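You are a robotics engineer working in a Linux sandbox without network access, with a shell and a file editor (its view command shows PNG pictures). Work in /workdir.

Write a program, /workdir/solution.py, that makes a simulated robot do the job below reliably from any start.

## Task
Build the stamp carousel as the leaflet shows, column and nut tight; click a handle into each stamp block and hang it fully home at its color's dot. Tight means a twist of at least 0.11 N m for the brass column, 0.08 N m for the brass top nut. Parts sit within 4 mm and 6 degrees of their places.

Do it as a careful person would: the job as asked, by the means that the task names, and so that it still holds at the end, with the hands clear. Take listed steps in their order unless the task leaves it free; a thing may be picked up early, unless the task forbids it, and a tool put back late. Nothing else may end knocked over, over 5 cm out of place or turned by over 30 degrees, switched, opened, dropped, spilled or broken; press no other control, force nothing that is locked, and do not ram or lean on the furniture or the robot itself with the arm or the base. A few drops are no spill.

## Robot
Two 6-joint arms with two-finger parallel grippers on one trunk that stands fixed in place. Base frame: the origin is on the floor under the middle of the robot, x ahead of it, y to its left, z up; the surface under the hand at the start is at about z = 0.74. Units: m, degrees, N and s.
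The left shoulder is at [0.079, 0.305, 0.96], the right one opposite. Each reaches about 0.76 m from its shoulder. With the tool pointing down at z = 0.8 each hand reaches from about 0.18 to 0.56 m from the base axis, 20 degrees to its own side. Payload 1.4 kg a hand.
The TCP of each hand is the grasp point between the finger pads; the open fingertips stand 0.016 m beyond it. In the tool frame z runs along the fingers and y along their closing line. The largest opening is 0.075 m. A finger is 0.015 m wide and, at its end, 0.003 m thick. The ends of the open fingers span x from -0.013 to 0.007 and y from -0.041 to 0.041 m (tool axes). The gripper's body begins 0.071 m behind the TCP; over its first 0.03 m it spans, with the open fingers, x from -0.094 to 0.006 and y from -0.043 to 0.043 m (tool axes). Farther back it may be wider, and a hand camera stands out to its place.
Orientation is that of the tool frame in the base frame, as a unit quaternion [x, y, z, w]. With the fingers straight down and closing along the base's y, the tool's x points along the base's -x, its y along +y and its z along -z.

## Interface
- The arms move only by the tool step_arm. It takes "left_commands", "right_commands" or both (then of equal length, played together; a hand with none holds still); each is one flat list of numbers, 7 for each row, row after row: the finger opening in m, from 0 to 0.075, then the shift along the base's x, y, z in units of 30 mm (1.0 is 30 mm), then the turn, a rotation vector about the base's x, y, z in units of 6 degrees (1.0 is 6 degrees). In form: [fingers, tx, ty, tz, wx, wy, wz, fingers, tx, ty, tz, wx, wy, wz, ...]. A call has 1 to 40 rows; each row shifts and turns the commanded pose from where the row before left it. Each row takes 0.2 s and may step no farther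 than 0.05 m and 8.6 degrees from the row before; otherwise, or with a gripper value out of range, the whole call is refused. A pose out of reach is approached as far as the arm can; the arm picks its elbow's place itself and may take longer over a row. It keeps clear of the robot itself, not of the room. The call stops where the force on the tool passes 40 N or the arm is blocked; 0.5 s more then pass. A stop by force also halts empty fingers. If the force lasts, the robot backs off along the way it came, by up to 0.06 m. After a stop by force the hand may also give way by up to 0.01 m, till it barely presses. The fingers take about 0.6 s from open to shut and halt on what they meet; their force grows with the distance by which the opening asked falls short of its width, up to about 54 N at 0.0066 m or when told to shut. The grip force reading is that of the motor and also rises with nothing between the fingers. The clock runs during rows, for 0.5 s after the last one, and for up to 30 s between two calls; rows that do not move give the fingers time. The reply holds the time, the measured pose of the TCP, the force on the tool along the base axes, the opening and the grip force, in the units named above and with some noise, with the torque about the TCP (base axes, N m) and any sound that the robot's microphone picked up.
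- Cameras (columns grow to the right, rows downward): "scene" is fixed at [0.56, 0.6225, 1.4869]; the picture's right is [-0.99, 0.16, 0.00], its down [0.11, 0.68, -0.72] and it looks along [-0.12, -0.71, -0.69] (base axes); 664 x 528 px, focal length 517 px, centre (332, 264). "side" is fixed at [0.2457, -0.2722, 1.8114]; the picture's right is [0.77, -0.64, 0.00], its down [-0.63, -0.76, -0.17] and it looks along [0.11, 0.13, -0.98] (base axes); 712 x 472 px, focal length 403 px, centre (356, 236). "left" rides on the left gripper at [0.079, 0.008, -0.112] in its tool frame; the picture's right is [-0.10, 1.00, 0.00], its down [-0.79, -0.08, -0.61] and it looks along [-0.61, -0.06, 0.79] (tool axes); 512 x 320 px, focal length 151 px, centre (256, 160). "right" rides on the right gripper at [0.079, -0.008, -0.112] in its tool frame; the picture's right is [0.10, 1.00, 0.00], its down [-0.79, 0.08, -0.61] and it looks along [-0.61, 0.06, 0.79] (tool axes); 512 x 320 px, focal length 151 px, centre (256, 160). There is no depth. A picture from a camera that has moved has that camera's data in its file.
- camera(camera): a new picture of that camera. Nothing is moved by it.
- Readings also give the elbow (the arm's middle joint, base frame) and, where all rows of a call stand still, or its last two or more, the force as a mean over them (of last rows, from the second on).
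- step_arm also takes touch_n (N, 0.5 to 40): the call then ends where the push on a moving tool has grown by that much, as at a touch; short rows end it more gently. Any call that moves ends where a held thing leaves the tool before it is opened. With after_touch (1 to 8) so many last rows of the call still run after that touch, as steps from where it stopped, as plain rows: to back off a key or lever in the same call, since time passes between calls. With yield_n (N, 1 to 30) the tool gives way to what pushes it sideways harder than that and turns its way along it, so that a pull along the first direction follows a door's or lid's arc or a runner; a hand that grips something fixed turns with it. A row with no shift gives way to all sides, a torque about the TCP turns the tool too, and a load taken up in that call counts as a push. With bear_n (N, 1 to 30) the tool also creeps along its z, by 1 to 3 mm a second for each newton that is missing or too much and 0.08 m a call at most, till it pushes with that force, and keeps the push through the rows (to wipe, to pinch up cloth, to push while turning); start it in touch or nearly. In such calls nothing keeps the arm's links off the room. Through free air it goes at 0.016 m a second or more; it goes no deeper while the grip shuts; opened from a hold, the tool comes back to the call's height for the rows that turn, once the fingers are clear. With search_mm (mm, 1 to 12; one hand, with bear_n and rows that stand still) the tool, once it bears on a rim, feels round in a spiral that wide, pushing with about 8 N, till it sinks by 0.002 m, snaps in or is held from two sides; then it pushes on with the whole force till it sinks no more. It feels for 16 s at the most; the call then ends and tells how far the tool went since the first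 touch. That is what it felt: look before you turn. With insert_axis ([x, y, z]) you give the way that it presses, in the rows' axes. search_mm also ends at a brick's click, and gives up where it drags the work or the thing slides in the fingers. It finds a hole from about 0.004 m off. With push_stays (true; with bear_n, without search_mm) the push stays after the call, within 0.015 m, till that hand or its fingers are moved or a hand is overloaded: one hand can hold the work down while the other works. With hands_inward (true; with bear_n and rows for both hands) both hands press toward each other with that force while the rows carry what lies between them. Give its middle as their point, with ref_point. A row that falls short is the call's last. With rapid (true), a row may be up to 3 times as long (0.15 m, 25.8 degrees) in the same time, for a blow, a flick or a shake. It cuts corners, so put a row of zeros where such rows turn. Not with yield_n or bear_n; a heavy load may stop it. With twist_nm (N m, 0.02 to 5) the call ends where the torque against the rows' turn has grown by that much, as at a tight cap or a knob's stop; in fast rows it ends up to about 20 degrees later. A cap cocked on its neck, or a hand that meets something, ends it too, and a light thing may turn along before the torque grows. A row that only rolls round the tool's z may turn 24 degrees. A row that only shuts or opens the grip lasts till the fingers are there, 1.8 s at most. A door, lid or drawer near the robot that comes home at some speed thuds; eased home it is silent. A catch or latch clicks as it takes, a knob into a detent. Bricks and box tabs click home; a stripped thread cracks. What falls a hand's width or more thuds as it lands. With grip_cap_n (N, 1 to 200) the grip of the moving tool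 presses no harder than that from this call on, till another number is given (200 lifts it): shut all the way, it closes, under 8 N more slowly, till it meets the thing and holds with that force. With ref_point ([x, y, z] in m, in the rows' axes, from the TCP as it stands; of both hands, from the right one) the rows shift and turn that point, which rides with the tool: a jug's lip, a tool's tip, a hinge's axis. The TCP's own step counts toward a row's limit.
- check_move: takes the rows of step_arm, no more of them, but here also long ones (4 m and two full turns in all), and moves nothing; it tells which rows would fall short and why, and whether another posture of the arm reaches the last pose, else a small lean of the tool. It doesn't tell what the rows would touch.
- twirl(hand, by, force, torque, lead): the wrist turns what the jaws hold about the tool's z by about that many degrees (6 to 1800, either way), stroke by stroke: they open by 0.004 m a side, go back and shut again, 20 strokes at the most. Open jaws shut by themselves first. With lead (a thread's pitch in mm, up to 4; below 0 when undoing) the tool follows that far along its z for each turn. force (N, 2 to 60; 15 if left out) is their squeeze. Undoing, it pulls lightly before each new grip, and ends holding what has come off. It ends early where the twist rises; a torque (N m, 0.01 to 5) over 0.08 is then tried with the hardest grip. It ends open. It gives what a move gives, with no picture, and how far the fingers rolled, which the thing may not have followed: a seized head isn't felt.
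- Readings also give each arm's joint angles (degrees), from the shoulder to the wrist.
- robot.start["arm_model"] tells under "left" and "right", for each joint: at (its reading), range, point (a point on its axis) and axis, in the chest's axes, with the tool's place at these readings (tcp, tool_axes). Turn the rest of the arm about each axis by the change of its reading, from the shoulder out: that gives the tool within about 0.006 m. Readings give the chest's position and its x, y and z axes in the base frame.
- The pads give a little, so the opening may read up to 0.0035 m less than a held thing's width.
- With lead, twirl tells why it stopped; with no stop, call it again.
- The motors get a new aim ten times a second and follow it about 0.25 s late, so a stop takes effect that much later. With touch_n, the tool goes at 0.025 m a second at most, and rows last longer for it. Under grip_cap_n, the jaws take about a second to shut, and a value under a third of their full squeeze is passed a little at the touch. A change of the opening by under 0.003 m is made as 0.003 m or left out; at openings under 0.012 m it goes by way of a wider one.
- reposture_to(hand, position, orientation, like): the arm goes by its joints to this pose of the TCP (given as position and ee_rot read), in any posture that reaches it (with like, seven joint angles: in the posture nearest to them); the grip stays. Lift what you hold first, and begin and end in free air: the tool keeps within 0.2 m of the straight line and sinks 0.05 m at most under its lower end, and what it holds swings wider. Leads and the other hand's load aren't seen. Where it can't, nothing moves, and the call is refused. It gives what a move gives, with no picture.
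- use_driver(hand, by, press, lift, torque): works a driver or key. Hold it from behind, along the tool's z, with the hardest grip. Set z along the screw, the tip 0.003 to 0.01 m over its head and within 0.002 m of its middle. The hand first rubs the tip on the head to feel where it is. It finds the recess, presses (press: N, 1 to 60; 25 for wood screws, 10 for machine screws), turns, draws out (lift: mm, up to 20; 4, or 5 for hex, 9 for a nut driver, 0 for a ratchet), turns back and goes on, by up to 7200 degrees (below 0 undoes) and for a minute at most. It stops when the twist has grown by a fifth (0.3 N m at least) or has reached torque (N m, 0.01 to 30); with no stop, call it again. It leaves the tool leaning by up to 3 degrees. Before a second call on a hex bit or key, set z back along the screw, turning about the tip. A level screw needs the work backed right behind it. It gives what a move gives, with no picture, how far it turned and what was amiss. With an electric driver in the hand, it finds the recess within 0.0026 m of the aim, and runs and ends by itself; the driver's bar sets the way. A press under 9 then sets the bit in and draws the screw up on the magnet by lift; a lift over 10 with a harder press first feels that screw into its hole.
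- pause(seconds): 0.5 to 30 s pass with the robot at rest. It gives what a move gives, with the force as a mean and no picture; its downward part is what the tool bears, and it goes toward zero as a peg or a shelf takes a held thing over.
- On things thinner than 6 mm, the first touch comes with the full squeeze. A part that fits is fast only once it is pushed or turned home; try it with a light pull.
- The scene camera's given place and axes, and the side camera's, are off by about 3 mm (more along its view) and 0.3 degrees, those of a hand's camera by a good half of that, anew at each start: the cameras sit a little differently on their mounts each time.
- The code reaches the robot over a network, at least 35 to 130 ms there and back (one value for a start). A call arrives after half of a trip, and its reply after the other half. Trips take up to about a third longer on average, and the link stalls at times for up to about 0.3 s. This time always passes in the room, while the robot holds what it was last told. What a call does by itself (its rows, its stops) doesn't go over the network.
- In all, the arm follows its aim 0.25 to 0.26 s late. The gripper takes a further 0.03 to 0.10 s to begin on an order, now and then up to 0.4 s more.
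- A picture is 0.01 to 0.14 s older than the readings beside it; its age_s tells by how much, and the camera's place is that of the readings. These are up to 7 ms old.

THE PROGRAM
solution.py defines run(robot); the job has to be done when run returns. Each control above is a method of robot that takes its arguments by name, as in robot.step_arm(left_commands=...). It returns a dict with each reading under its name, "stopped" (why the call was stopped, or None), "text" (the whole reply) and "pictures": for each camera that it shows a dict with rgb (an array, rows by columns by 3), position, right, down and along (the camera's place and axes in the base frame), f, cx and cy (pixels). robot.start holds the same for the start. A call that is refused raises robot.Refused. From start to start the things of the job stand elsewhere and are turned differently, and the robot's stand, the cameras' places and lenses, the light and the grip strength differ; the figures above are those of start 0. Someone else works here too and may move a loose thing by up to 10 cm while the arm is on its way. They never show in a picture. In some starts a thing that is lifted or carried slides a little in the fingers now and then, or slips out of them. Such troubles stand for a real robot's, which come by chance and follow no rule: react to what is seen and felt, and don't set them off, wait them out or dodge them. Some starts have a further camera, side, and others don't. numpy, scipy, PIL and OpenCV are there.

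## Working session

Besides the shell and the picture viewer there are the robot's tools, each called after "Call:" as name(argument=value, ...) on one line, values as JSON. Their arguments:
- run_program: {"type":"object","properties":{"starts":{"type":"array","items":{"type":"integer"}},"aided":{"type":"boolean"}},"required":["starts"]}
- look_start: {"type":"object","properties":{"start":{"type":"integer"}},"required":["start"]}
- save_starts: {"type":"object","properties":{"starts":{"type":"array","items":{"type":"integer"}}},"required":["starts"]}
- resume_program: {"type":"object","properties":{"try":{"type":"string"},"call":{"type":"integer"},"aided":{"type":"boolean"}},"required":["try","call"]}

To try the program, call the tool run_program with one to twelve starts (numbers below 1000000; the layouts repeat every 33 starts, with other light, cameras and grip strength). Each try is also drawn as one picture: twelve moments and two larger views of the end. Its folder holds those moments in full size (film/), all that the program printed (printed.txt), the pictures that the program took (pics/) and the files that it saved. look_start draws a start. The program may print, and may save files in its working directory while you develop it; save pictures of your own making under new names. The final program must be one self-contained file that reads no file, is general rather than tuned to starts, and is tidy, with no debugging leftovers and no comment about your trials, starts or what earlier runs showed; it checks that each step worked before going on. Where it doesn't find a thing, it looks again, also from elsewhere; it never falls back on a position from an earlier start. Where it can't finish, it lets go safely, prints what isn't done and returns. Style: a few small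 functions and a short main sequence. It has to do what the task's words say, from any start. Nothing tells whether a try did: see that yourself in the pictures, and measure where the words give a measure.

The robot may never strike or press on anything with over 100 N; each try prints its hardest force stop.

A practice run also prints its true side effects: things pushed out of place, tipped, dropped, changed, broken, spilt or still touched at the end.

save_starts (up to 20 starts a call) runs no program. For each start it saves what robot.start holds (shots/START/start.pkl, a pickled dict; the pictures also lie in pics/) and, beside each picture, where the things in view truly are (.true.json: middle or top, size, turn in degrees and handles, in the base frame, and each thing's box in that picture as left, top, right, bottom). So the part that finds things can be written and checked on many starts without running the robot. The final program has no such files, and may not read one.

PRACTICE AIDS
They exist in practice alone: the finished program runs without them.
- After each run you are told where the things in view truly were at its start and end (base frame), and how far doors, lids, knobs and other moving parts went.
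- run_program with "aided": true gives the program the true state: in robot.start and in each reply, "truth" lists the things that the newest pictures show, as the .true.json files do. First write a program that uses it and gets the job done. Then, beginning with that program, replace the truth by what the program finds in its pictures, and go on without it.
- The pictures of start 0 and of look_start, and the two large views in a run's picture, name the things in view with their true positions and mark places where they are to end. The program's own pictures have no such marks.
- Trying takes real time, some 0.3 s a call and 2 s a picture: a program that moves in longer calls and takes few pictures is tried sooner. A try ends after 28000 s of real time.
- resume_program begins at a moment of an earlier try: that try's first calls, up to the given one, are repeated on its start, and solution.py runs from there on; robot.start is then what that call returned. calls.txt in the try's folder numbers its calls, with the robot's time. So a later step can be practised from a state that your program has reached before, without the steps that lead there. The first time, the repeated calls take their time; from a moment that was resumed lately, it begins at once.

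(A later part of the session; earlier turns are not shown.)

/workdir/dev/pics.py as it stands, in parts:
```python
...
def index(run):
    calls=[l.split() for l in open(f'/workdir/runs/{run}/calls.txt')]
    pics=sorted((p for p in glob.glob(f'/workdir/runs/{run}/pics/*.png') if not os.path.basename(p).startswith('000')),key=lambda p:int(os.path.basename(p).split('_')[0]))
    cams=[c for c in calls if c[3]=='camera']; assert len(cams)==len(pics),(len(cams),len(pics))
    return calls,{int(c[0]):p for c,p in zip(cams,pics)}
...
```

```bash
cd /workdir && cat src/80_job.py && cat src/20_arm.py
```

```text
# ---------------------------------------------------------------- the job

HOME = 0.055        # from the wheel's axis to a stamp that is home in its slot
SITE_ROOM = 0.125       # kept clear round the carousel's axis


def choose_site(rig):
    """The arm that is to turn the screws, and a place for the carousel where it can do that from straight above."""
    foot = the(rig, 'foot')
    places = np.vstack([spot(foot.pose), GRID[::2, ::2].reshape(-1, 3)])
    edge, gap = on_map(rig.table.edge, places, 0.0), rig.table.gap(places)
    costs = 40 * np.maximum(0.11 - edge, 0) + 30 * np.maximum(0.2 - gap, 0) + 99 * ((edge < 0.07) | (gap < 0.08))
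    costs[0] -= 2
    for part in rig.parts:
        if part is not foot and not part.holder:
            costs += (norm((places - part.middle)[:, :2]) < SITE_ROOM) * (1 if 'block' in part.kind else 3)
    spans = np.array([norm((places - arm.chain.root)[:, :2]) for arm in rig.arms])
    costs = costs + ((spans - 0.38) / 0.04) ** 2 + 99 * (spans > 0.425) + ((spans[::-1] - 0.56) / 0.04) ** 2
    side, index = np.unravel_index(costs.argmin(), costs.shape)
    return rig.arms[side], at_height(places[index], TABLE)


def stand_foot(rig):
    rig.builder, rig.site = choose_site(rig)
    foot = the(rig, 'foot')
    for part in rig.parts:
        if part is not foot and not part.holder and norm((part.middle - rig.site)[:2]) < SITE_ROOM:
            move(rig, part, free_places(rig, part, partial(remoteness, [rig.builder] if 'block' in part.kind else rig.arms)))
    if norm((foot.middle - rig.site)[:2]) > 0.005:
        move(rig, foot, Goal(frame(rig.site) @ ROLLS))
    foot.pose = frame(at_height(foot.middle, TABLE))


def screw_on(rig, kind, base, top, sink, home, grip, turns):
    """Sets a part on the thread that ends at a height over a base, and tightens it."""
    part = the(rig, kind)
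    if not part.built:
        seat(fetch(rig, part, on_top(base, top, arms=[rig.builder], tilt=0)), base, top, sink)
    tighten(rig.builder, part, base, home, grip, turns)


def fit_column(rig):
    if norm((the(rig, 'foot').middle - rig.site)[:2]) > 0.02:
        stand_foot(rig)
    screw_on(rig, 'column', the(rig, 'foot'), top=0.03, sink=0.005, home=0.02, grip=0.083, turns=4)


def wheel_is_down(rig, views):
    wheel, home = the(rig, 'wheel'), spot(the(rig, 'column').pose, 0.085)
    wheel.pose = frame(home) @ spin(bearing(wheel.pose[:3, 0]))
    return measured(rig, wheel, views, 0.3) and norm(spot(wheel.pose) - home) < 0.006


def fit_wheel(rig):
    """Threads the wheel on the spindle's tip, from where it slides down once it is let go."""
    wheel, column = the(rig, 'wheel'), the(rig, 'column')
    if not wheel.built:
        arm = fetch(rig, wheel, on_top(column, 0.117, tilt=35))
        seat(arm, column, 0.117, 0.008)
        wheel.built = True
        withdraw(arm)
        wheel.sure = wheel_is_down(rig, [arm.look()])
    wheel.sure = wheel.built = wheel.sure or wheel_is_down(rig, look_everywhere(rig))
    if not wheel.sure:
        wheel.pose = frame(spot(column.pose, 0.108), wheel.pose[:3, :3])
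        raise Trouble('the wheel does not slide down')


def fit_nut(rig):
    screw_on(rig, 'nut', the(rig, 'wheel'), top=0.0325, sink=0.003, home=0.0235, grip=0.0125, turns=6)


def join(rig, block, handle):
    """Lets go of a handle that has clicked into a block, and notes that the two have become a stamp."""
    stamp = Part(block.kind.replace('block', 'stamp'), frame(at_height((block.middle + spot(handle.pose)) / 2, TABLE)))
    arm = handle.holder
    handle.pass_to(None)
    rig.parts = [part for part in rig.parts if part not in (block, handle)] + [stamp]
    rig.stock.remove('handle')
    rig.stock[rig.stock.index(block.kind)] = stamp.kind
    withdraw(arm)


def unjoin(rig, stamp):
    """Notes that a stamp has lost its block."""
    rig.stock[rig.stock.index(stamp.kind)] = stamp.kind.replace('stamp', 'block')
    rig.stock.append('handle')
    stamp.kind, stamp.shape, stamp.mount = 'handle', SHAPES['handle'], stamp.mount @ frame(UP * 0.012)
    stamp.built = False


def easiest_handle(rig, goal):
    """The cost of bringing a handle to a goal, and that handle."""
    costs = [(ease(handle.holder, goal) - 9 if handle.holder else route(rig, handle, goal)[0], handle)
             for handle in parts(rig, 'handle') or [the(rig, 'handle')]]
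    return min(costs, key=lambda entry: entry[0])


def click_handle(colour, rig):
    block = the(rig, f'{colour} block')
    socket = lambda: on_top(block, 0.021, tilt=10)
    cost, handle = easiest_handle(rig, socket())
    remote = min(remoteness([arm], block.middle) for arm in rig.arms) > 1
    if remote or cost > 8 or block.holder or angle(axis(block.pose), UP) > 20:
        move(rig, block, free_places(rig, block, partial(remoteness, rig.arms)))
        cost, handle = easiest_handle(rig, socket())
    arm, rig.heard = fetch(rig, handle, socket()), ''
    seat(arm, block, 0.021, 0.0075)
    for force in (20, 28):
        arm.press(-force * UP)
        show(arm, 'pressed')
        if 'snap' in rig.heard:
            return join(rig, block, handle)
    handle.missed = True
    raise Trouble(f'the handle does not click into the {colour} block')


def slot(wheel, colour, radius, over=0.0):
    """Where a stamp's bottom is in or before its slot, with its knob so far over the wheel."""
    return carry(wheel.pose, [level(SLOT[colour]) * radius + UP * (over - 0.0465)])[0]


def slot_goal(wheel, colour):
    return Goal(frame(slot(wheel, colour, HOME, 0.005)) @ ROLLS, slot(wheel, colour, HOME + 0.06) - slot(wheel, colour, HOME))


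def line_up(stamp, wheel, colour):
    """Brings the held stamp upright to the mouth of its slot."""
    arm = stamp.holder
    for radius in (0.09, 0.078):
        views = [arm.look(), arm.rig.scene()]
        measure(arm.rig, stamp, views)
        measure(arm.rig, wheel, views)
        axes = swing(axis(stamp.pose), UP) @ stamp.pose[:3, :3]
        reach(arm, frame(slot(wheel, colour, radius, 0.007), axes) @ inverse(stamp.mount), 0.0012, spot(stamp.mount, 0.04))


def slide_in(stamp, place):
    """Pushes the held stamp to the end of its slot and lowers it; draws it out again if it catches on the way."""
    arm, inward, stamp.built = stamp.holder, unit(place(0) - place(1)), True
    arm.line(frame(place(HOME - 0.001, 0.006) - spot(stamp.pose)) @ arm.pose(), 0.003)
    arm.press(3 * inward)
    show(arm, 'down r %.1f' % (1000 * (place(0) - spot(stamp.pose, 0.04)) @ inward))
    if (place(HOME) - spot(stamp.pose, 0.04)) @ inward < 0.005:
        arm.line(frame(UP * (place(HOME, 0.001) - spot(stamp.pose))) @ arm.pose(), 0.002)
    else:
        arm.press(0 * UP)
        reach(arm, frame(place(0.095, 0.007) - spot(stamp.pose)) @ arm.pose(), 0.003, step=0.004)
        stamp.built = False


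def retake(rig, stamp):
    """Takes hold of a stamp that hangs in its slot."""
    hanging, choice = Goal(stamp.pose @ ROLLS, UP * 0.005), [hold for hold in holds(stamp.kind) if hold.height > 0.05]
    (_, hold), arm = min(((best_hold(arm, stamp, [hanging], choice, 30), arm) for arm in rig.arms), key=lambda entry: entry[0][0])
    if not hold:
        raise Trouble(f'no hand can take the {stamp.kind}')
    grasp(arm, stamp, hold, tool_for(arm, stamp, hold.mount, hold.opening, hanging), looks=False)


def check_hanging(rig, stamp, views):
    """Sees by its knob whether a stamp is home.  One that does not hang in its slot at all counts as lost."""
    wheel, colour = the(rig, 'wheel'), stamp.shape.material
    home = slot(wheel, colour, HOME)
    knob = Part('knob', frame(home))
    masked = sights(views, sample(knob), [part for part in rig.parts if part not in (stamp, wheel)])
    places = frame([slot(wheel, colour, radius) for radius in np.arange(HOME, 0.075, 0.002)])
    start = places[agreement(knob.shape, places, masked).argmax()]
    stamp.pose, score = fit(knob.shape, start, masked, np.diag([0.002, 0.002, 0.0002, 0, 0, 0])[:3])
    stamp.sure = score > 0.2 and norm((spot(stamp.pose) - home)[:2]) < 0.0035
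    if score <= 0.2:
        rig.parts.remove(stamp)
    note('   hanging', colour, '%.2f' % score, mm(spot(stamp.pose) - home), 'r %.1f' % (1000 * norm((stamp.middle - wheel.middle)[:2])))


def check_slots(rig, views):
    """Sees how the wheel is turned, and looks in their slots for the stamps that are lost or in doubt."""
    measured(rig, the(rig, 'wheel'), views, 0.3)
    for kind in [kind for kind in rig.stock if 'stamp' in kind and missing(rig, kind)]:
        rig.parts.append(Part(kind, frame()))
        the(rig, kind).built = True
    for stamp in stamps_at_work(rig):
        if stamp.built and not stamp.holder:
            check_hanging(rig, stamp, views)


def hang_stamp(colour, rig):
    if f'{colour} block' in rig.stock:
        click_handle(colour, rig)
    stamp, wheel = the(rig, f'{colour} stamp'), the(rig, 'wheel')
    if stamp.sure:
        return
    if stamp.built:
        retake(rig, stamp)
    else:
        bring(fetch(rig, stamp, slot_goal(wheel, colour)), slot_goal(wheel, colour))
    arm = stamp.holder
    for _ in range(4):
        if not stamp.built:
            line_up(stamp, wheel, colour)
        slide_in(stamp, partial(slot, wheel, colour))
        if stamp.built:
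            break
    else:
        raise Trouble(f'the {colour} stamp catches in its slot')
    withdraw(arm)
    views = [arm.look(), rig.scene()]
    measure(rig, wheel, views)
    check_hanging(rig, stamp, views)
    if not stamp.sure:
        raise Trouble(f'the {colour} stamp is not home')


def check_stamps(rig):
    """Looks at the finished carousel, and hangs again what is not home."""
    views = look_at_wheel(rig) + [rig.scene()]
    for stamp in [part for part in rig.parts if 'stamp' in part.kind]:
        stamp.sure = False
    check_slots(rig, views)
    for colour in COLOURS:
        hang_stamp(colour, rig)


# ---------------------------------------------------------------- moving an arm

SLACK = np.radians([[0.2, 0.25, 0.42, 0.24, 0.35, 0.3], [0, 0.04, 0, 0, 0, 0]])     # half dead band, and more per N m
STIFFNESS = np.array([80.0, 80.0, 80.0, 10.0, 10.0, 10.0])      # N m per radian
BULGES = np.array([[0, 0, 0.01], [0.09, 0, -0.12], [-0.09, 0, -0.07], [-0.044, 0, -0.2]])    # fingertips, camera, gripper, wrist


def eased(count):
    """Shares of a way for rows that start and end gently."""
    speeds = np.minimum(np.minimum(np.arange(count), np.arange(count)[::-1]) + 1, 4)
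    return np.cumsum(speeds) / speeds.sum()


def body_gap(tools):
    """How far a hand stays from where the robot keeps it off its plate and shoulders."""
    points = carry(tools, BULGES)
    plate = norm(np.maximum(points[..., ::2] - [0.14, 0.84], 0)) - 0.06
    shoulders = norm(np.maximum(np.abs(np.abs(points) - [0.06, 0.3, 0.5]) - [0, 0, 0.5], 0)) - 0.08
    return np.min([plate, shoulders, points[..., 0] - 0.05], (0, -1))


class Arm:
    """Moves one hand by its true pose, making up for the joints' friction and give."""

    def __init__(self, rig, name):
        self.rig, self.name = rig, name
        self.sign = 1 if name == 'left' else -1
        self.chain = Chain(rig.robot.start['arm_model'][name], np.array(rig.robot.start['chest position']))
        self.side = np.zeros(6)         # where the motors' aim stands within the dead bands
        self.push = np.zeros(3)         # the force that the hand is to exert
        self.fix = np.eye(4)            # what the model missed in the last picture, in tool axes
        self.opening = OPEN
        self.load = self.hold = None        # the part in the hand, and how it is held
        self.mishaps = []       # poses at which something went wrong
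        self.home = frame([0.22, 0.35 * self.sign, 0.95], attitude(0))
        self.read(rig.robot.start)

    @property
    def other(self):
        return self.rig.arms[self.sign > 0]

    def read(self, reply):
        q = np.radians(reply[self.name + '_joint angles'])[JOINTS]
        p, R, points, axes = self.chain.frames(q)
        read = Rotation.from_quat(reply[self.name + '_ee_rot']).as_matrix()
        J = np.r_[15 * np.cross(axes, p - points).T, axes.T, np.eye(6)]
        miss = np.r_[15 * (reply[self.name + '_position'] - p), rotvec(read @ R.T), np.zeros(6)]
        self.q = q + np.linalg.lstsq(J, miss, rcond=None)[0]        # both readings are rounded
        self.width = reply[self.name + '_grip_width']
        self.force = np.array(reply[self.name + '_ft_force'])
        self.torque = np.array(reply[self.name + '_ft_torque'])

    def pose(self, q=None):
        return self.rig.calibration.pose(self, self.q if q is None else q) @ self.fix

    def parked(self):
        return norm(spot(self.pose()) - spot(self.home)) < 0.03

    def links(self, tool):
        return self.chain.solve(frame(-self.rig.calibration.base(self)) @ tool @ inverse(self.fix))

    def joints(self, tool):
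        """Motor angles that bring the hand truly to a pose."""
        q = links = self.links(tool)
        if np.isnan(links).any():
            raise Trouble(f'the {self.name} hand cannot reach {np.round(spot(tool), 3)}')
        for _ in range(2):
            q = links - self.rig.calibration.bend(self, q)
        return q

    def room(self, tools):
        """How many degrees the joints stay from their limits, from a straight elbow and from the body at these poses."""
        links = self.links(tools)
        q = links - self.rig.calibration.bend(self, WORKING)
        room = np.minimum(q - self.chain.limits[0], self.chain.limits[1] - q).min(-1)
        elbow = np.degrees(np.minimum(links, self.chain.solve(tools))[..., 2])
        return np.nan_to_num(np.min([np.degrees(room), (elbow - 22) / 2.5, 500 * body_gap(tools)], 0), nan=-90)

    def straight(self, goal, step=0.02):
        """Motor angles along a straight line to a pose."""
        start, turns = self.pose(), np.degrees(np.abs(self.joints(goal) - self.q)) / [2, 1.5, 2, 3, 4, 5]
        change = difference(goal, start)
        return [self.joints(nudged(start, change * share)) for share in eased(int(max(norm(change[:3]) / step, *turns)) + 2)]

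    def slack(self, q):
        return SLACK[0] + SLACK[1] * np.abs(self.chain.load(q))

    def aim(self, q):
        """The commanded pose that holds the arm at q against friction and the push."""
        p, _, points, axes = self.chain.frames(q)
        return self.chain.pose(q + self.side * self.slack(q) + np.cross(axes, p - points) @ self.push / STIFFNESS)

    def rows(self, path, push=None):
        """Rows of step_arm for a path of motor angles, along which the push changes evenly."""
        rows, before, aim = [], self.q, self.aim(self.q)
        for q, force in zip(path, np.linspace(self.push, self.push if push is None else push, len(path) + 1)[1:]):
            self.side, self.push = np.clip(self.side + (q - before) / np.radians(0.12), -1, 1), force
            change = difference(self.aim(q), aim)
            shift, twist = change[:3], np.degrees(change[3:])
            count = int(max(norm(shift) / 0.049, norm(twist) / 8.5)) + 1
            rows += [[self.opening, *(shift / 0.03 / count), *(twist / 6 / count)]] * count
            before, aim = q, nudged(aim, change)
        return rows

    def play(self, rows, **options):
        """Runs rows; returns why they were stopped, or None."""
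        for first in range(0, len(rows), 40):
            commands = [float(x) for x in np.ravel(rows[first:first + 40])]
            reply = self.rig.call('step_arm', **{self.name + '_commands': commands}, **options)
            if reply['stopped'] or 'out of reach' in reply['text']:
                self.side = np.zeros(6)
                return reply['stopped'] or 'out of reach'
        return None

    def follow(self, path, push=None):
        stopped = self.play(self.rows(path, push))
        if stopped:
            raise Trouble(f'the {self.name} arm stopped: {stopped}')
        self.side = np.clip(self.side + (path[-1] - self.q) / self.slack(self.q), -1, 1)

    def line(self, goal, step=0.02):
        self.follow(self.straight(goal, step))

    def press(self, push):
        """Changes the force that the hand exerts, staying where it is."""
        if norm(push - self.push):
            self.follow([self.q] * (int(norm(push - self.push) / 2) + 1), push)

    def settle(self, goal, within, tip, along):
        """Nudges a point of the hand until it is that near its goal across a direction, and within 2 mm along it.
        Returns False where something is in the way."""
        asked, target = np.zeros(3), carry(goal, tip[None])[0]
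        start = carry(self.pose(), tip[None])[0]
        for count in range(10):
            at = carry(self.pose(), tip[None])[0]
            if norm(asked - (at - start)) > 0.025 or norm(self.force + self.push) > 15:
                self.line(frame(at - start - asked) @ self.pose())
                return norm(target - at) < 0.007
            _, _, points, axes = self.chain.frames(self.q)
            moves, miss, across = np.cross(axes, at - points), target - at, np.eye(3) - np.outer(along, along)
            if norm(miss) > 0.006 or norm(difference(goal, self.pose())[3:]) > np.radians(2.5 + count / 4):
                asked += miss
                self.line(goal, 0.005)
                continue
            if abs(miss @ along) > 0.002 * (1 + count / 8):
                steps = [np.linalg.pinv(moves.T * np.isin(range(6), (big, 3, 4)), 0.1) @ miss for big in (1, 2)]
                step = min(steps, key=lambda step: norm(step @ moves - miss) + 0.05 * norm(step))
            elif norm(across @ miss) > within * (1 + count / 8):
                step = np.linalg.pinv(across @ moves.T * np.isin(range(6), (3, 4)), 0.3) @ miss     # the wrist sticks least
            else:
                break
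            asked += step @ moves
            self.follow([self.q + step / 2, self.q + step])
        return True

    def grip(self, opening, force=200):
        self.opening = opening
        self.play([[opening, 0, 0, 0, 0, 0, 0]], grip_cap_n=force)

    def look(self):
        """A picture of the hand's camera with its true pose."""
        view = self.rig.picture(self.name)
        change = self.rig.calibration.place_hand(self, view)
        model = self.rig.calibration.pose(self, self.q)
        self.fix = np.eye(4) if change is None else inverse(model) @ nudged(model, change)
        return self.rig.mask_hands(view)


class Rig:
    """The robot with its two arms and their calibration, and what it knows of the table and the parts."""

    def __init__(self, robot):
        self.robot = robot
        self.arms = self.left, self.right = Arm(self, 'left'), Arm(self, 'right')
        self.calibration = Calibration({arm.name: arm.chain for arm in self.arms})
        self.wood = {camera: View(robot.start['pictures'][camera]).usual for camera in ('left', 'right', 'scene')}
        self.table = self.builder = self.site = None
        self.parts, self.heard = [], ''
        self.stock = ['foot', 'column', 'wheel', 'nut'] + [f'{colour} block' for colour in COLOURS] + ['handle'] * 6

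    def call(self, control, **arguments):
        try:
            reply = getattr(self.robot, control)(**arguments)
        except self.robot.Refused as refusal:
            raise Trouble(f'{control} was refused: {refusal}')
        for arm in self.arms:
            arm.read(reply)
        sounds = ' '.join(line for line in reply['text'].split('\n') if line.startswith('heard'))
        self.heard += sounds
        if 'pop' in sounds:
            raise Trouble('a handle came out of its block')
        return reply

    def picture(self, camera):
        return View(self.robot.camera(camera=camera)['pictures'][camera], self.wood[camera])

    def mask_hands(self, view):
        for arm in self.arms:
            for piece in hand(arm.width).pieces:
                view.cover(view.clear, carry(arm.pose(), piece))
        view.clear = cv2.erode(view.clear, np.ones((3, 3)))
        return view

    def scene(self):
        view = self.picture('scene')
        if self.calibration.grain is None:
            self.calibration.grain = Grain(view)
        else:
            self.calibration.grain.add(view)
        self.calibration.place_scene(view)
        return self.mask_hands(view)
```

```bash
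cd /workdir && ls -d */ | head -30; ls -d tries/038* runs/038* 2>/dev/null; sed -n 1,60p dev/pics.py
```

```text
dev/
old/
pics/
runs/
shots/
src/
start0/
tmp/
runs/038_start212
runs/038_start213
runs/038_start214
runs/038_start215
runs/038_start216
runs/038_start217
runs/038_start218
runs/038_start219
runs/038_start220
runs/038_start221
runs/038_start222
runs/038_start223
"""pictures of a run without a log: python pics.py RUN t0 t1 [show calls...]"""
import sys,glob,os,json,numpy as np,cv2
def index(run):
    calls=[l.split() for l in open(f'/workdir/runs/{run}/calls.txt')]
    pics=sorted((p for p in glob.glob(f'/workdir/runs/{run}/pics/*.png') if not os.path.basename(p).startswith('000')),key=lambda p:int(os.path.basename(p).split('_')[0]))
    cams=[c for c in calls if c[3]=='camera']; assert len(cams)==len(pics),(len(cams),len(pics))
    return calls,{int(c[0]):p for c,p in zip(cams,pics)}
if __name__=='__main__':
    run=sys.argv[1]; calls,P=index(run)
    if sys.argv[2]=='list':
        print(*['%s:%s%s'%(c[0],c[1].split('.')[0],':'+P[int(c[0])].split('_')[-1][0].upper() if int(c[0]) in P else '') for c in calls if float(sys.argv[3])<float(c[1])<float(sys.argv[4])])
    else:
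        ims=[]; W=int(os.environ.get('W',420))
        for a in sys.argv[2:]:
            im=cv2.imread(P[int(a)]); im=np.uint8(255*(im/255)**0.7)
            if 'scene' in P[int(a)]:
                x,y,h=map(int,os.environ.get('SC','370,240,110').split(',')); im=im[y-h*5//8:y+h*5//8,x-h:x+h]
            elif os.environ.get('Z'): h=int(os.environ['Z']); im=im[160-h*5//8:160+h*5//8,256-h:256+h]
            im=cv2.resize(im,(W,W*5//8),interpolation=cv2.INTER_CUBIC); cv2.putText(im,a,(3,14),0,0.5,(0,255,255)); ims.append(im)
        n=int(os.environ.get('N',3)); ims+=[0*ims[0]]*(-len(ims)%n)
        cv2.imwrite('/workdir/tmp/n1.png',np.vstack([np.hstack(ims[i:i+n]) for i in range(0,len(ims),n)]))
```

```bash
cd /workdir && cat runs/038_start222/printed.txt | cut -c1-200 | head -60; W=400 N=4 python dev/pics.py 038_start222 269 271 279 281 288 291 293 298 305 329 334 341 344 453 477 479 487 490 596 620 625 649 651 673 675 682 684 692
```

```text
Trouble: the right arm stopped: stopped in row 5 (right hand): the held thing left the tool; the commanded pose is now the measured one
Trouble: the right arm stopped: stopped in row 5 (right hand): the held thing left the tool; the commanded pose is now the measured one
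Trouble: the left arm stopped: stopped in row 5 (left hand): the held thing left the tool; the commanded pose is now the measured one
Trouble: the nut does not go in
Trouble: the nut does not go in
Trouble: the nut is not where it should be
Trouble: no hand can take the nut where it belongs
Trouble: no hand can take the nut where it belongs
Not done: screw the nut on; click a handle into the orange block; hang the orange stamp; click a handle into the red block; hang the red stamp; click a handle into the purple block; hang the purple st
```

View /workdir/tmp/n1.png

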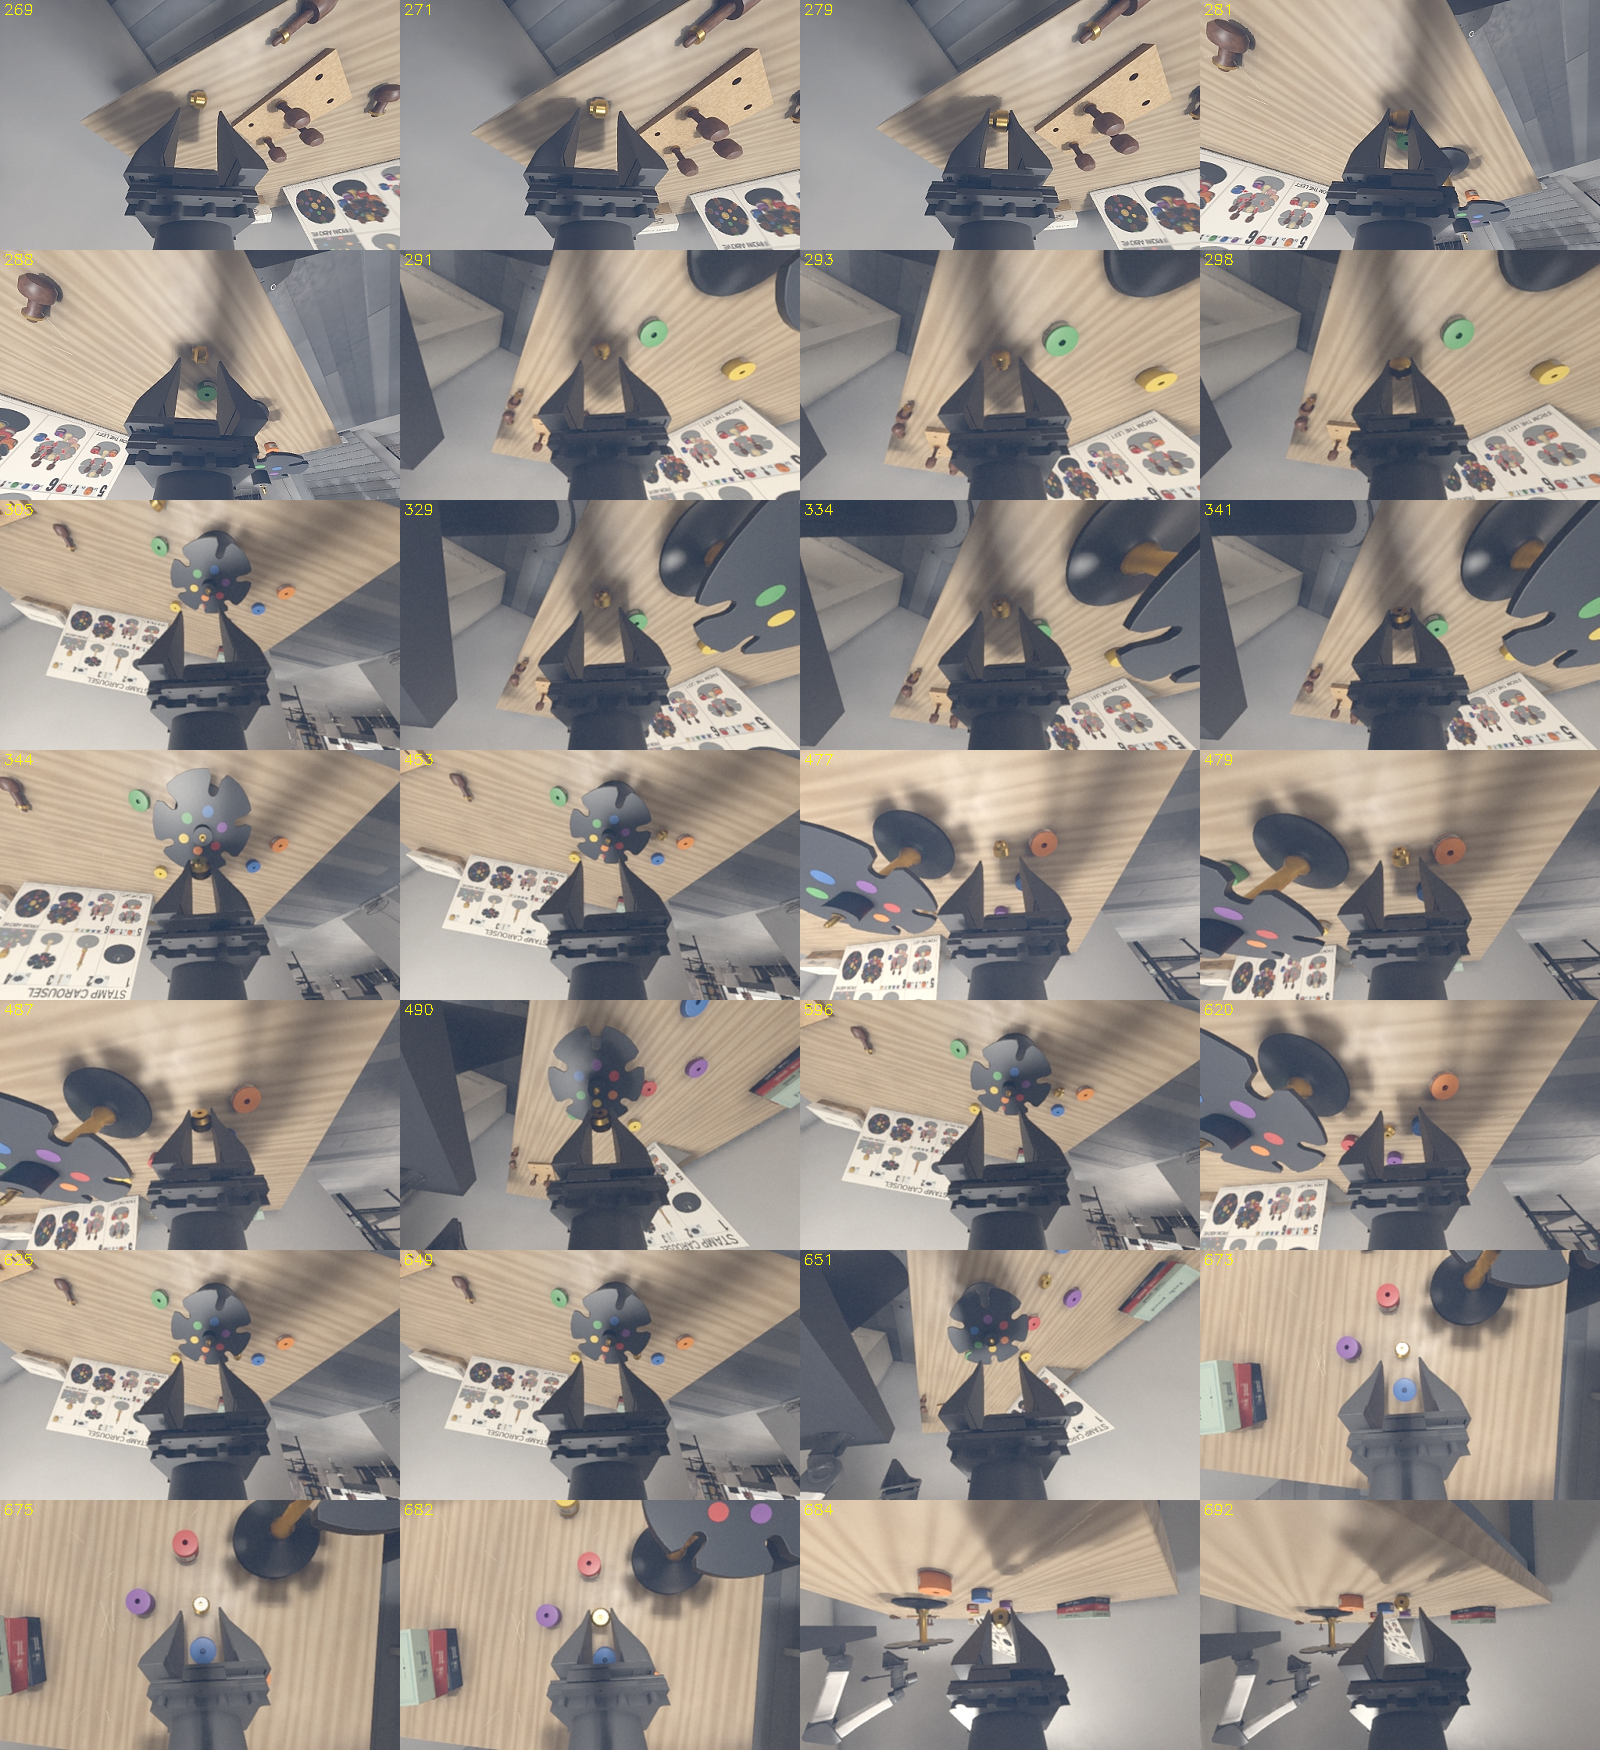

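```bash
cd /workdir && grep -n "def upside_down" -A28 src/40_vision.py; grep -n "def search" -A45 src/40_vision.py; grep -n "nut" src/30_shapes.py
```

```text
174:def upside_down(part, views):
175-    """Whether a standing nut shows the hole of its thread, or a standing block its rubber."""
176-    top, signs = spot(part.pose, part.shape.height), []
177-    for view, _, _ in sights(views, top + circle(8) * 0.005):
178-        inner, ring = [view.project(top + circle(12) * part.shape.radius * share) for share in (0.1, 0.5)]
179-        if part.kind == 'nut':
180-            signs.append(np.sort(lookup(view.tones[..., 2], ring))[2] - lookup(view.tones[..., 2], inner).min() - 0.3)
181-        elif 'block' in part.kind:
182-            signs.append((view.share('dark', ring) - view.share(part.shape.material, ring)).mean() - 0.3)
183-    return angle(axis(part.pose), UP) < 10 and np.median(signs or [0]) > 0
184-
185-
186-def search(rig, kind, views, least):
187-    """Adds the missing parts of a kind that the pictures bear out so well, and blots them out of the pictures."""
188-    shape, likely = SHAPES[kind], []
189-    for rank, rest in enumerate(shape.rests):
190-        for place in peaks(shape, views, rig.table.top, rest[0], missing(rig, kind) + 3):
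191-            merit, pose = guess(rig, shape, sights(views, place + circle(8) * shape.radius), place, rest)
192-            likely.append((merit - rank * (0.015 if kind == 'handle' else 0.2), pose))
193-    for merit, pose in sorted(likely, key=lambda entry: -entry[0]):
194-        part = Part(kind, pose)
195-        if merit > 0.1 and missing(rig, kind) and unlikely(rig, shape, pose[None]) < 0.2:
196-            part.pose, part.score = fit(shape, pose, sights(views, sample(part)), resting(shape))
197-            if part.score - unlikely(rig, shape, part.pose[None]) > least:
198-                rig.parts.append(part)
199-                if upside_down(part, views):
200-                    part.pose = part.pose @ frame(UP * shape.height) @ pitch(180)
201-                for view in views:
202-                    blot(view, view.clear, part)
186:def search(rig, kind, views, least):
187-    """Adds the missing parts of a kind that the pictures bear out so well, and blots them out of the pictures."""
188-    shape, likely = SHAPES[kind], []
189-    for rank, rest in enumerate(shape.rests):
190-        for place in peaks(shape, views, rig.table.top, rest[0], missing(rig, kind) + 3):
191-            merit, pose = guess(rig, shape, sights(views, place + circle(8) * shape.radius), place, rest)
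192-            likely.append((merit - rank * (0.015 if kind == 'handle' else 0.2), pose))
193-    for merit, pose in sorted(likely, key=lambda entry: -entry[0]):
194-        part = Part(kind, pose)
195-        if merit > 0.1 and missing(rig, kind) and unlikely(rig, shape, pose[None]) < 0.2:
196-            part.pose, part.score = fit(shape, pose, sights(views, sample(part)), resting(shape))
197-            if part.score - unlikely(rig, shape, part.pose[None]) > least:
198-                rig.parts.append(part)
199-                if upside_down(part, views):
200-                    part.pose = part.pose @ frame(UP * shape.height) @ pitch(180)
201-                for view in views:
202-                    blot(view, view.clear, part)
56:        order = np.argsort(RANDOM.exponential(1 / odds if self.material == 'walnut' else 1 + 0 * odds))
107:    return ['brass', (tip + 9, 8), 'walnut'] + [(tip + height, radius) for height, radius in grip]
119:    'nut': Shape(['brass', (0, 0), (0, 9), (4, 9), (7, 13), (18, 13), (22, 7.5), (24, 0)], 12, [(12, 0), (13, 90)]),
120:    'handle': Shape(['walnut', (0, 0), (0, 3.6), 'brass', (8.5, 3.8)] + handle(0), 47,
122:    'knob': Shape(['walnut', (49.5, 0)] + handle(12)[-7:], 59, [])}
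```

```bash
cd /workdir && cat > tmp/zoom.py <<'E'
import sys,cv2,numpy as np
sys.path.insert(0,'dev'); from pics import index
calls,P=index('038_start222')
items=[(269,253,127),(271,254,138),(279,256,153),(281,253,150),(288,254,133),(291,260,130),(293,258,140),(298,256,147),(329,258,128),(334,256,138),(341,256,147),(344,256,147),(477,258,126),(479,256,136),(487,256,150),(490,256,150),(620,242,167),(673,258,128),(675,257,134),(682,256,150),(684,256,148),(692,258,130)]
ims=[]
for c,x,y in items:
    im=cv2.imread(P[c]); im=np.uint8(255*(im/255)**0.6)[y-26:y+26,x-26:x+26]
    im=cv2.resize(im,(260,260),interpolation=cv2.INTER_CUBIC); cv2.putText(im,str(c)+P[c].split('_')[-1][0],(3,14),0,0.5,(0,255,255)); ims.append(im)
ims+=[0*ims[0]]*(-len(ims)%6)
cv2.imwrite('tmp/n2.png',np.vstack([np.hstack(ims[i:i+6]) for i in range(0,len(ims),6)]))
E
python tmp/zoom.py; sed -n 95,175p src/40_vision.py
```

```text
        if sum(len(strength) for strength, _ in found) < 12:
            return pose, 0.0
        strength, moves = map(np.concatenate, zip(*found))
        likely = np.log(0.06 + strength)

        def score(step):
            across = np.clip(16 + 2 * step * scale @ freedom @ moves.T, 0, 32)
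            cells = np.dstack([across, np.broadcast_to(np.arange(len(moves)), across.shape)])
            return 0.5 * lookup(likely, cells).sum(1) + (norm(step) ** 2 - norm(x + step * scale) ** 2) / 2
        x = x + scale * climb(score, len(freedom), 6)
    return moved(x), agreement(shape, moved(x)[None], masked)[0]


def resting(shape, shift=0.003):
    """The freedom of a part that lies or stands on something."""
    tilt = 0.07 if shape is SHAPES['handle'] else 0.005
    return np.diag([shift, shift, 0.0005, tilt, tilt, 0.08])


def material_map(views, grid, material):
    """The share of a material at points, over the views that show them."""
    have, seen = 0.0, 0.1
    for view in views:
        pixels = view.project(grid)
        weights = lookup(view.clear, pixels) * np.clip(view.f / norm(grid - view.eye) / 800, 0, 1)
        have, seen = have + weights * view.share(material, pixels), seen + weights
    return np.float32(have / seen)


def peaks(shape, views, allowed, height, count):
    """Places where the middle of such a shape may be."""
    grid = GRID + UP * height / 1000
    share, sigma = material_map(views, grid, shape.material), 0.45 * shape.radius / CELL
    blob = (blur(share, sigma) - 0.7 * blur(share, 2.5 * sigma)) * allowed
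    tops = (blob == cv2.dilate(blob, np.ones((7, 7)))) & (blob > 0.08)
    return grid[tops][np.argsort(-blob[tops])[:count]]


def unlikely(rig, shape, poses):
    """What speaks against poses in which a part floats over the table and the rack, or sinks into anything."""
    local = shape.surface[::len(shape.surface) // 100 + 1]
    points = carry(poses, local)
    support = np.minimum(points[..., 2] - TABLE, rig.table.rack_gap(points))
    misfit = np.maximum(support.min(1), -support[:, norm(local[:, :2]) > 0.004].min(1))       # pegs go in holes
    near = [part for part in rig.parts if norm(part.middle - spot(poses[0])) < 0.2]
    overlap = np.max([0 * misfit] + [-part.shape.gap(carry(inverse(part.pose), points)).min(1) for part in near], 0)
    return 30 * np.maximum(misfit - 0.003, 0) + 50 * np.maximum(overlap - 0.002, 0)


def guess(rig, shape, masked, place, rest):
    """The best pose of a shape that rests in a given way near a place, and its merit."""
    long, merit = shape.height > 0.1, lambda poses: agreement(shape, poses, masked) - unlikely(rig, shape, poses)
    count = 500 if shape.dots or long else 150 if rest[1] % 180 else 40
    spread, best = 0.02 if long else 0.003 + shape.radius / 15, (-9.0, None)
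    for scale in (1.0, 0.5, 1.0, 1.0) if long else (1.0, 0.5):
        middles = place + RANDOM.normal(0, spread * scale, (count, 3)) * [1, 1, 0]
        poses = frame(middles) @ spin(RANDOM.uniform(0, 360, count)) @ pitch(rest[1]) @ frame(-UP * shape.middle)
        start = poses[merit(poses).argmax()]
        moved = lambda x: nudged(start, x @ np.diag([spread / 2, spread / 2, 0, 0, 0, 0.15])[[0, 1, 5]], shape.middle)
        pose = moved(climb(lambda x: 150 * merit(moved(x)), 3, 3, 50))
        best = max(best, (merit(pose[None])[0], pose), key=lambda entry: entry[0])
        place = spot(best[1], shape.middle)
        if best[0] < 0.12:
            break
    return best


def parts(rig, kind):
    return [part for part in rig.parts if part.kind == kind]


def stamps_at_work(rig):
    return [part for part in rig.parts if 'stamp' in part.kind and not part.sure]


def missing(rig, kind):
    return rig.stock.count(kind) - len(parts(rig, kind))


def upside_down(part, views):
    """Whether a standing nut shows the hole of its thread, or a standing block its rubber."""
```

View /workdir/tmp/n2.png

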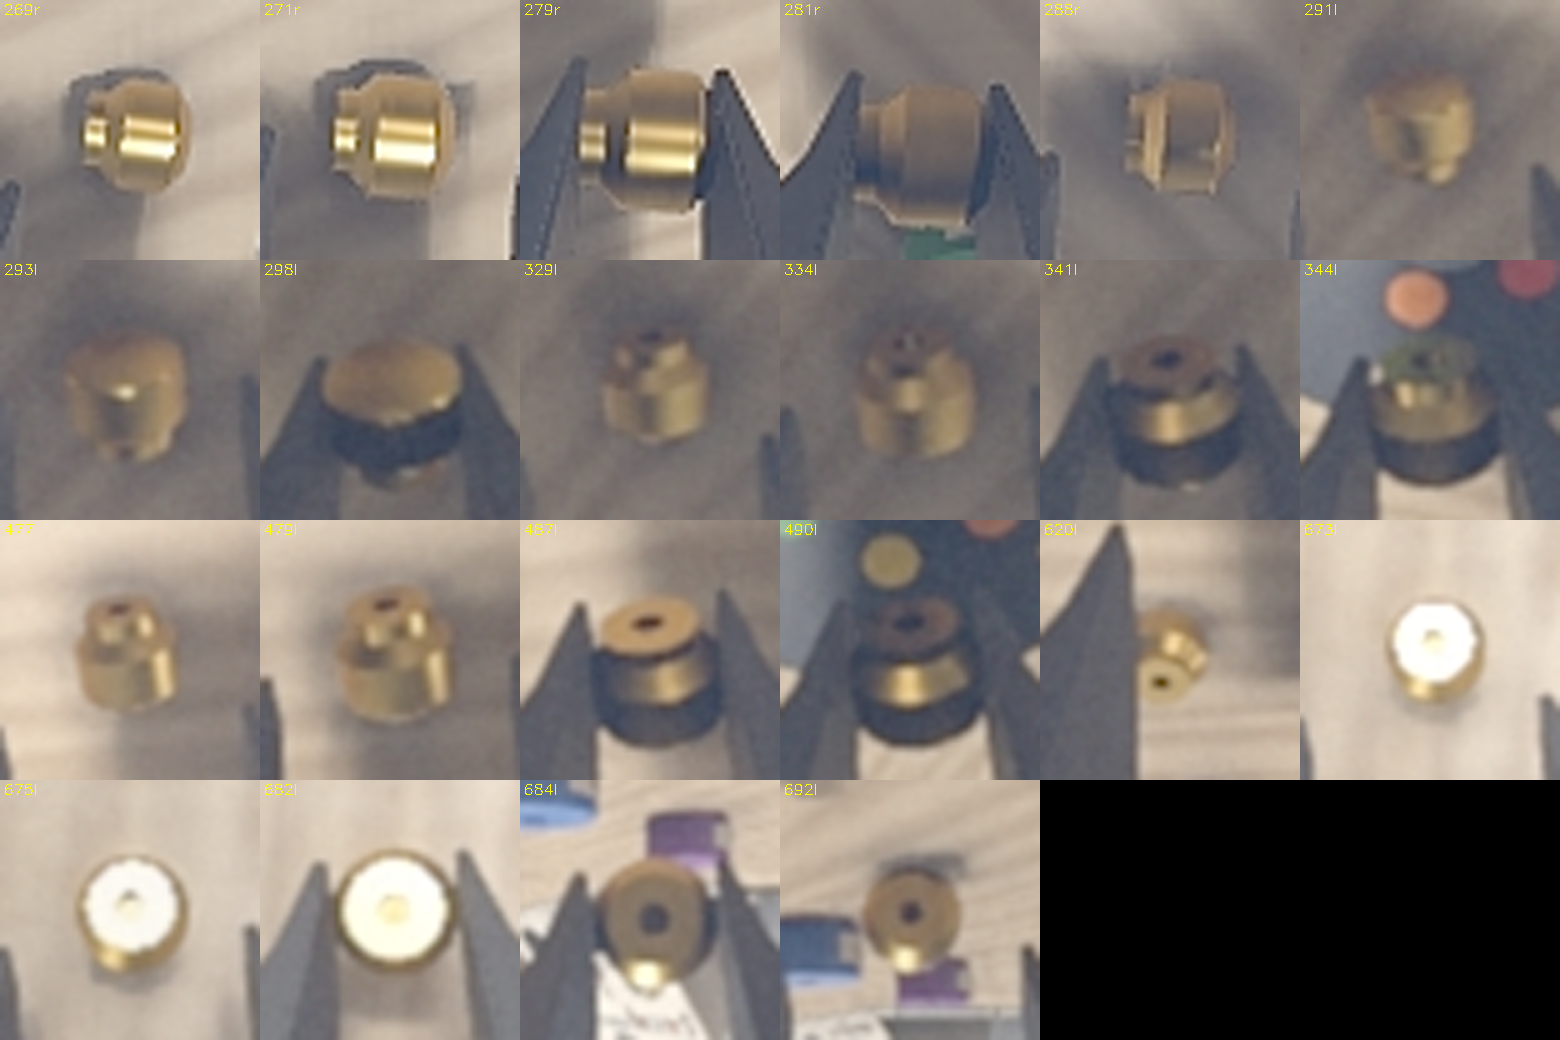

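```bash
cd /workdir && sed -n 1,94p src/40_vision.py; grep -n "class View" -A62 src/*.py | cut -d- -f3- | cut -c1-170; ls runs/038_start222/pics | sed -n 1,8p; cat runs/038_start222/pics/$(ls runs/038_start222/pics | grep json | sed -n 20p); nproc
```

```text
# ---------------------------------------------------------------- finding and measuring parts

GRID, CELL = Grain.grid([0.15, -0.9], [0.95, 0.8])[::2, ::2], 2 * Grain.CELL


def climb(score, size, rounds=5, count=250):
    """The x, in standard deviations of its prior, for which a log likelihood is highest."""
    mean, covariance = np.zeros(size), np.eye(size)
    for _ in range(rounds):
        x = mean + RANDOM.standard_normal((count, size)) @ np.linalg.cholesky(covariance).T * 1.3
        best = x[np.argsort(norm(x) ** 2 / 2 - score(x))[:count // 10]]
        mean, covariance = best.mean(0), np.cov(best.T) + 0.04 * covariance
    return mean


def blot(view, mask, part):
    for hull in part.shape.hulls():
        view.cover(mask, carry(part.pose, hull))


def sights(views, points, others=()):
    """The best views of some points, each with a mask of what neither hands nor other parts hide, and a weight."""
    found, centre = [], points.mean(0)
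    for view in views:
        depth, mask = (centre - view.eye) @ view.axes[:, 2], view.clear.copy()
        rays = points[:, None] + unit(view.eye - points)[:, None] * np.arange(0.006, 0.2, 0.003)[:, None]
        for other in others:
            if norm(other.middle - centre) < 0.3 and other.shape.gap(carry(inverse(other.pose), rays)).min() < 0:
                blot(view, mask, other)
        weight, clear = min(view.f / depth / 800, 1.0), lookup(mask, view.project(points)).mean()
        if depth > 0.03 and clear > 0.02:
            found.append((weight * clear, (view, mask, weight)))
    return [entry for _, entry in sorted(found, key=lambda entry: -entry[0])[:4]]


def sample(part):
    """Some points of a part's surface, clear of its two ends."""
    points = part.shape.surface[np.abs(part.shape.surface[:, 2] / part.shape.height - 0.55) < 0.44]
    return carry(part.pose, points[::len(points) // 60 + 1])


def agreement(shape, poses, masked):
    """How well the pictures' colours bear out these poses: near 1 for the true one."""
    inside, halo, normals = shape.probes
    total = np.zeros(len(poses))
    for material, points, importance in inside + [(shape.material, halo, -0.6)]:
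        points, have, seen = carry(poses, points), 0.0, 0.02
        for view, mask, weight in masked:
            pixels = view.project(points)
            weights = weight * lookup(mask, pixels)
            if importance < 0:
                gaze = unit(spot(poses[0]) - view.eye) @ poses[:, :3, :3]
                weights = weights * np.exp(-(gaze @ normals.T / 0.3) ** 2)
            have, seen = have + (weights * view.share(material, pixels)).mean(1), seen + weights.mean(1)
        total = total + importance * have / seen
    return total / sum(importance for _, _, importance in inside)


def edge_strengths(shape, pose, view, mask):
    """For each point of the outline: how edge-like the picture is across it, and how a change of pose moves it."""
    points, tangents, outward, materials = shape.edges(carry(inverse(pose), view.eye[None])[0])
    points, R = carry(pose, points), pose[:3, :3]
    pixels = view.project(points)
    slopes = (view.project(points[:, None] + 1e-4 * np.eye(3)) - pixels[:, None]) / 1e-4
    normals = unit(np.einsum('ni,nij->nj', tangents @ R.T, slopes))[:, ::-1] * [1, -1]
    pull = np.einsum('nij,nj->ni', slopes, normals)
    sign = np.sign((pull * (outward @ R.T)).sum(1))[:, None]
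    lines = pixels[:, None] + (normals * sign)[:, None] * np.arange(-20, 21)[:, None] / 2
    tones = lookup(blur(view.tones, 0.6), lines) * [2.2, 2.0, 1.0]
    step = norm(tones[:, 5:-3] - tones[:, 3:-5])
    own = np.zeros(lines.shape[:2])
    for material in set(materials):
        own[materials == material] = view.share(material, lines[materials == material])
    own = (own[:, :-2] + own[:, 1:-1] + own[:, 2:]) / 3
    strength = step / (step + 0.2) * (0.25 + own[:, :-6] * (1 - own[:, 6:]))
    seen = lookup(mask, lines[:, 16:25]).min(1) > 0.5
    moves = np.c_[pull, np.cross(points - spot(pose, shape.middle), pull)] * sign
    return np.float32(strength[seen]), moves[seen]


def outline_match(shape, pose, masked):
    """How well the pictures' edges bear out a pose."""
    strengths = np.concatenate([edge_strengths(shape, pose, view, mask)[0] for view, mask, _ in masked])
    return np.log(0.06 + strengths[:, 15:18].max(1)).sum() / max(len(strengths), 1)


def fit(shape, pose, masked, freedom):
    """Fits a pose to the pictures.  The rows of freedom are its likely shifts and turns about its middle."""
    moved = lambda x: nudged(pose, x @ freedom, shape.middle)
    x = climb(lambda x: 150 * agreement(shape, moved(x), masked), len(freedom), 3, 150)
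    for scale in (0.5, 0.25):
        found = [edge_strengths(shape, moved(x), view, mask) for view, mask, _ in masked]
src/00_geometry.py:142:class View:
    """A picture with the pose of its camera, and each material's share in each pixel.  Colours are judged
    against the tone that the table's wood has in that camera; a first picture learns it."""

    def __init__(self, picture, usual=None):
        self.eye = np.array(picture['position'], float)
        self.axes = turn(rotvec(np.array([picture['right'], picture['down'], picture['along']], float).T))
        self.f = picture['f']
        self.centre = np.array([picture['cx'], picture['cy']]) - 0.5
        log = np.log(picture['rgb'].astype(np.float32) + 4)
        self.tones = np.dstack([log[..., :2] - log[..., 1:], log.mean(2)])
        self.usual = self.table_tone() if usual is None else usual
        self.wood = wood_pixels(self.tones, self.usual)
        self.shares = material_shares(self.tones - (lit(self.tones[self.wood > 0]) if self.wood.mean() > 0.01 else self.usual))
        self.clear = np.ones(log.shape[:2], np.float32)

    def project(self, points):
        d = (points - self.eye) @ self.axes
        return self.centre + self.f * d[..., :2] / np.maximum(d[..., 2:], 1e-4)

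    def table_tone(self):
        near = np.array(list(product(np.arange(0.25, 0.55, 0.005), np.arange(-0.45, 0.45, 0.005), [TABLE])))
        return lit(lookup(self.tones, self.project(near))[lookup(np.ones_like(self.tones[..., 0]), self.project(near)) == 1])

    def cover(self, mask, corners):
        """Zeroes a mask where a convex solid shows."""
        if ((corners - self.eye) @ self.axes[:, 2]).min() > 0.01:
            cv2.fillConvexPoly(mask, cv2.convexHull(np.int32(self.project(corners) * 8)), 0, shift=3)

    def share(self, material, pixels):
        return lookup(self.shares[material], pixels) / 255


def hit(eye, rays, z=TABLE):
    return eye + rays * (z - eye[..., 2:]) / np.minimum(rays[..., 2:], -1e-6)


def lookup(image, pixels, outside=0.0):
    """Bilinear samples of an image at pixels given as (..., 2)."""
    flat = np.clip(pixels, -99, 9999).astype(np.float32).reshape(-1, 2)
    padded = np.concatenate([flat, np.zeros((256 - len(flat) % 256, 2), np.float32)]).reshape(-1, 256, 2)
    found = cv2.remap(image, padded, None, cv2.INTER_LINEAR, borderValue=[outside] * 4)
    return found.reshape((-1,) + image.shape[2:])[:len(flat)].reshape(pixels.shape[:-1] + image.shape[2:])


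def blur(image, sigma):
    return cv2.GaussianBlur(image, (0, 0), sigma)


def lit(tones):
    """The middle tone of the brighter half of some pixels."""
    return np.median(tones[tones[:, 2] >= np.median(tones[:, 2])], axis=0)


def wood_pixels(tones, usual):
    """The mask of bare table, known by its tint."""
    near = np.all(np.abs(blur(tones - np.float32(usual), 0.8)[..., :2]) < [0.07, 0.13], axis=-1)
    return cv2.erode(cv2.medianBlur(np.uint8(near), 3), np.ones((5, 5)))


def material_shares(tones):
    red, green, bright = np.moveaxis(blur(tones, 0.6), -1, 0)
    odds = {}
000_left.json
000_left.png
000_right.json
000_right.png
000_scene.json
000_scene.png
000_side.json
000_side.png
{"position": [0.4738, -0.052, 0.9387], "right": [0.3863, -0.9224, 0.0054], "down": [-0.7143, -0.2954, 0.6345], "along": [-0.5837, -0.2489, -0.773], "f": 150.6, "cx": 256.0, "cy": 160.0, "age_s": 0.029}2
```

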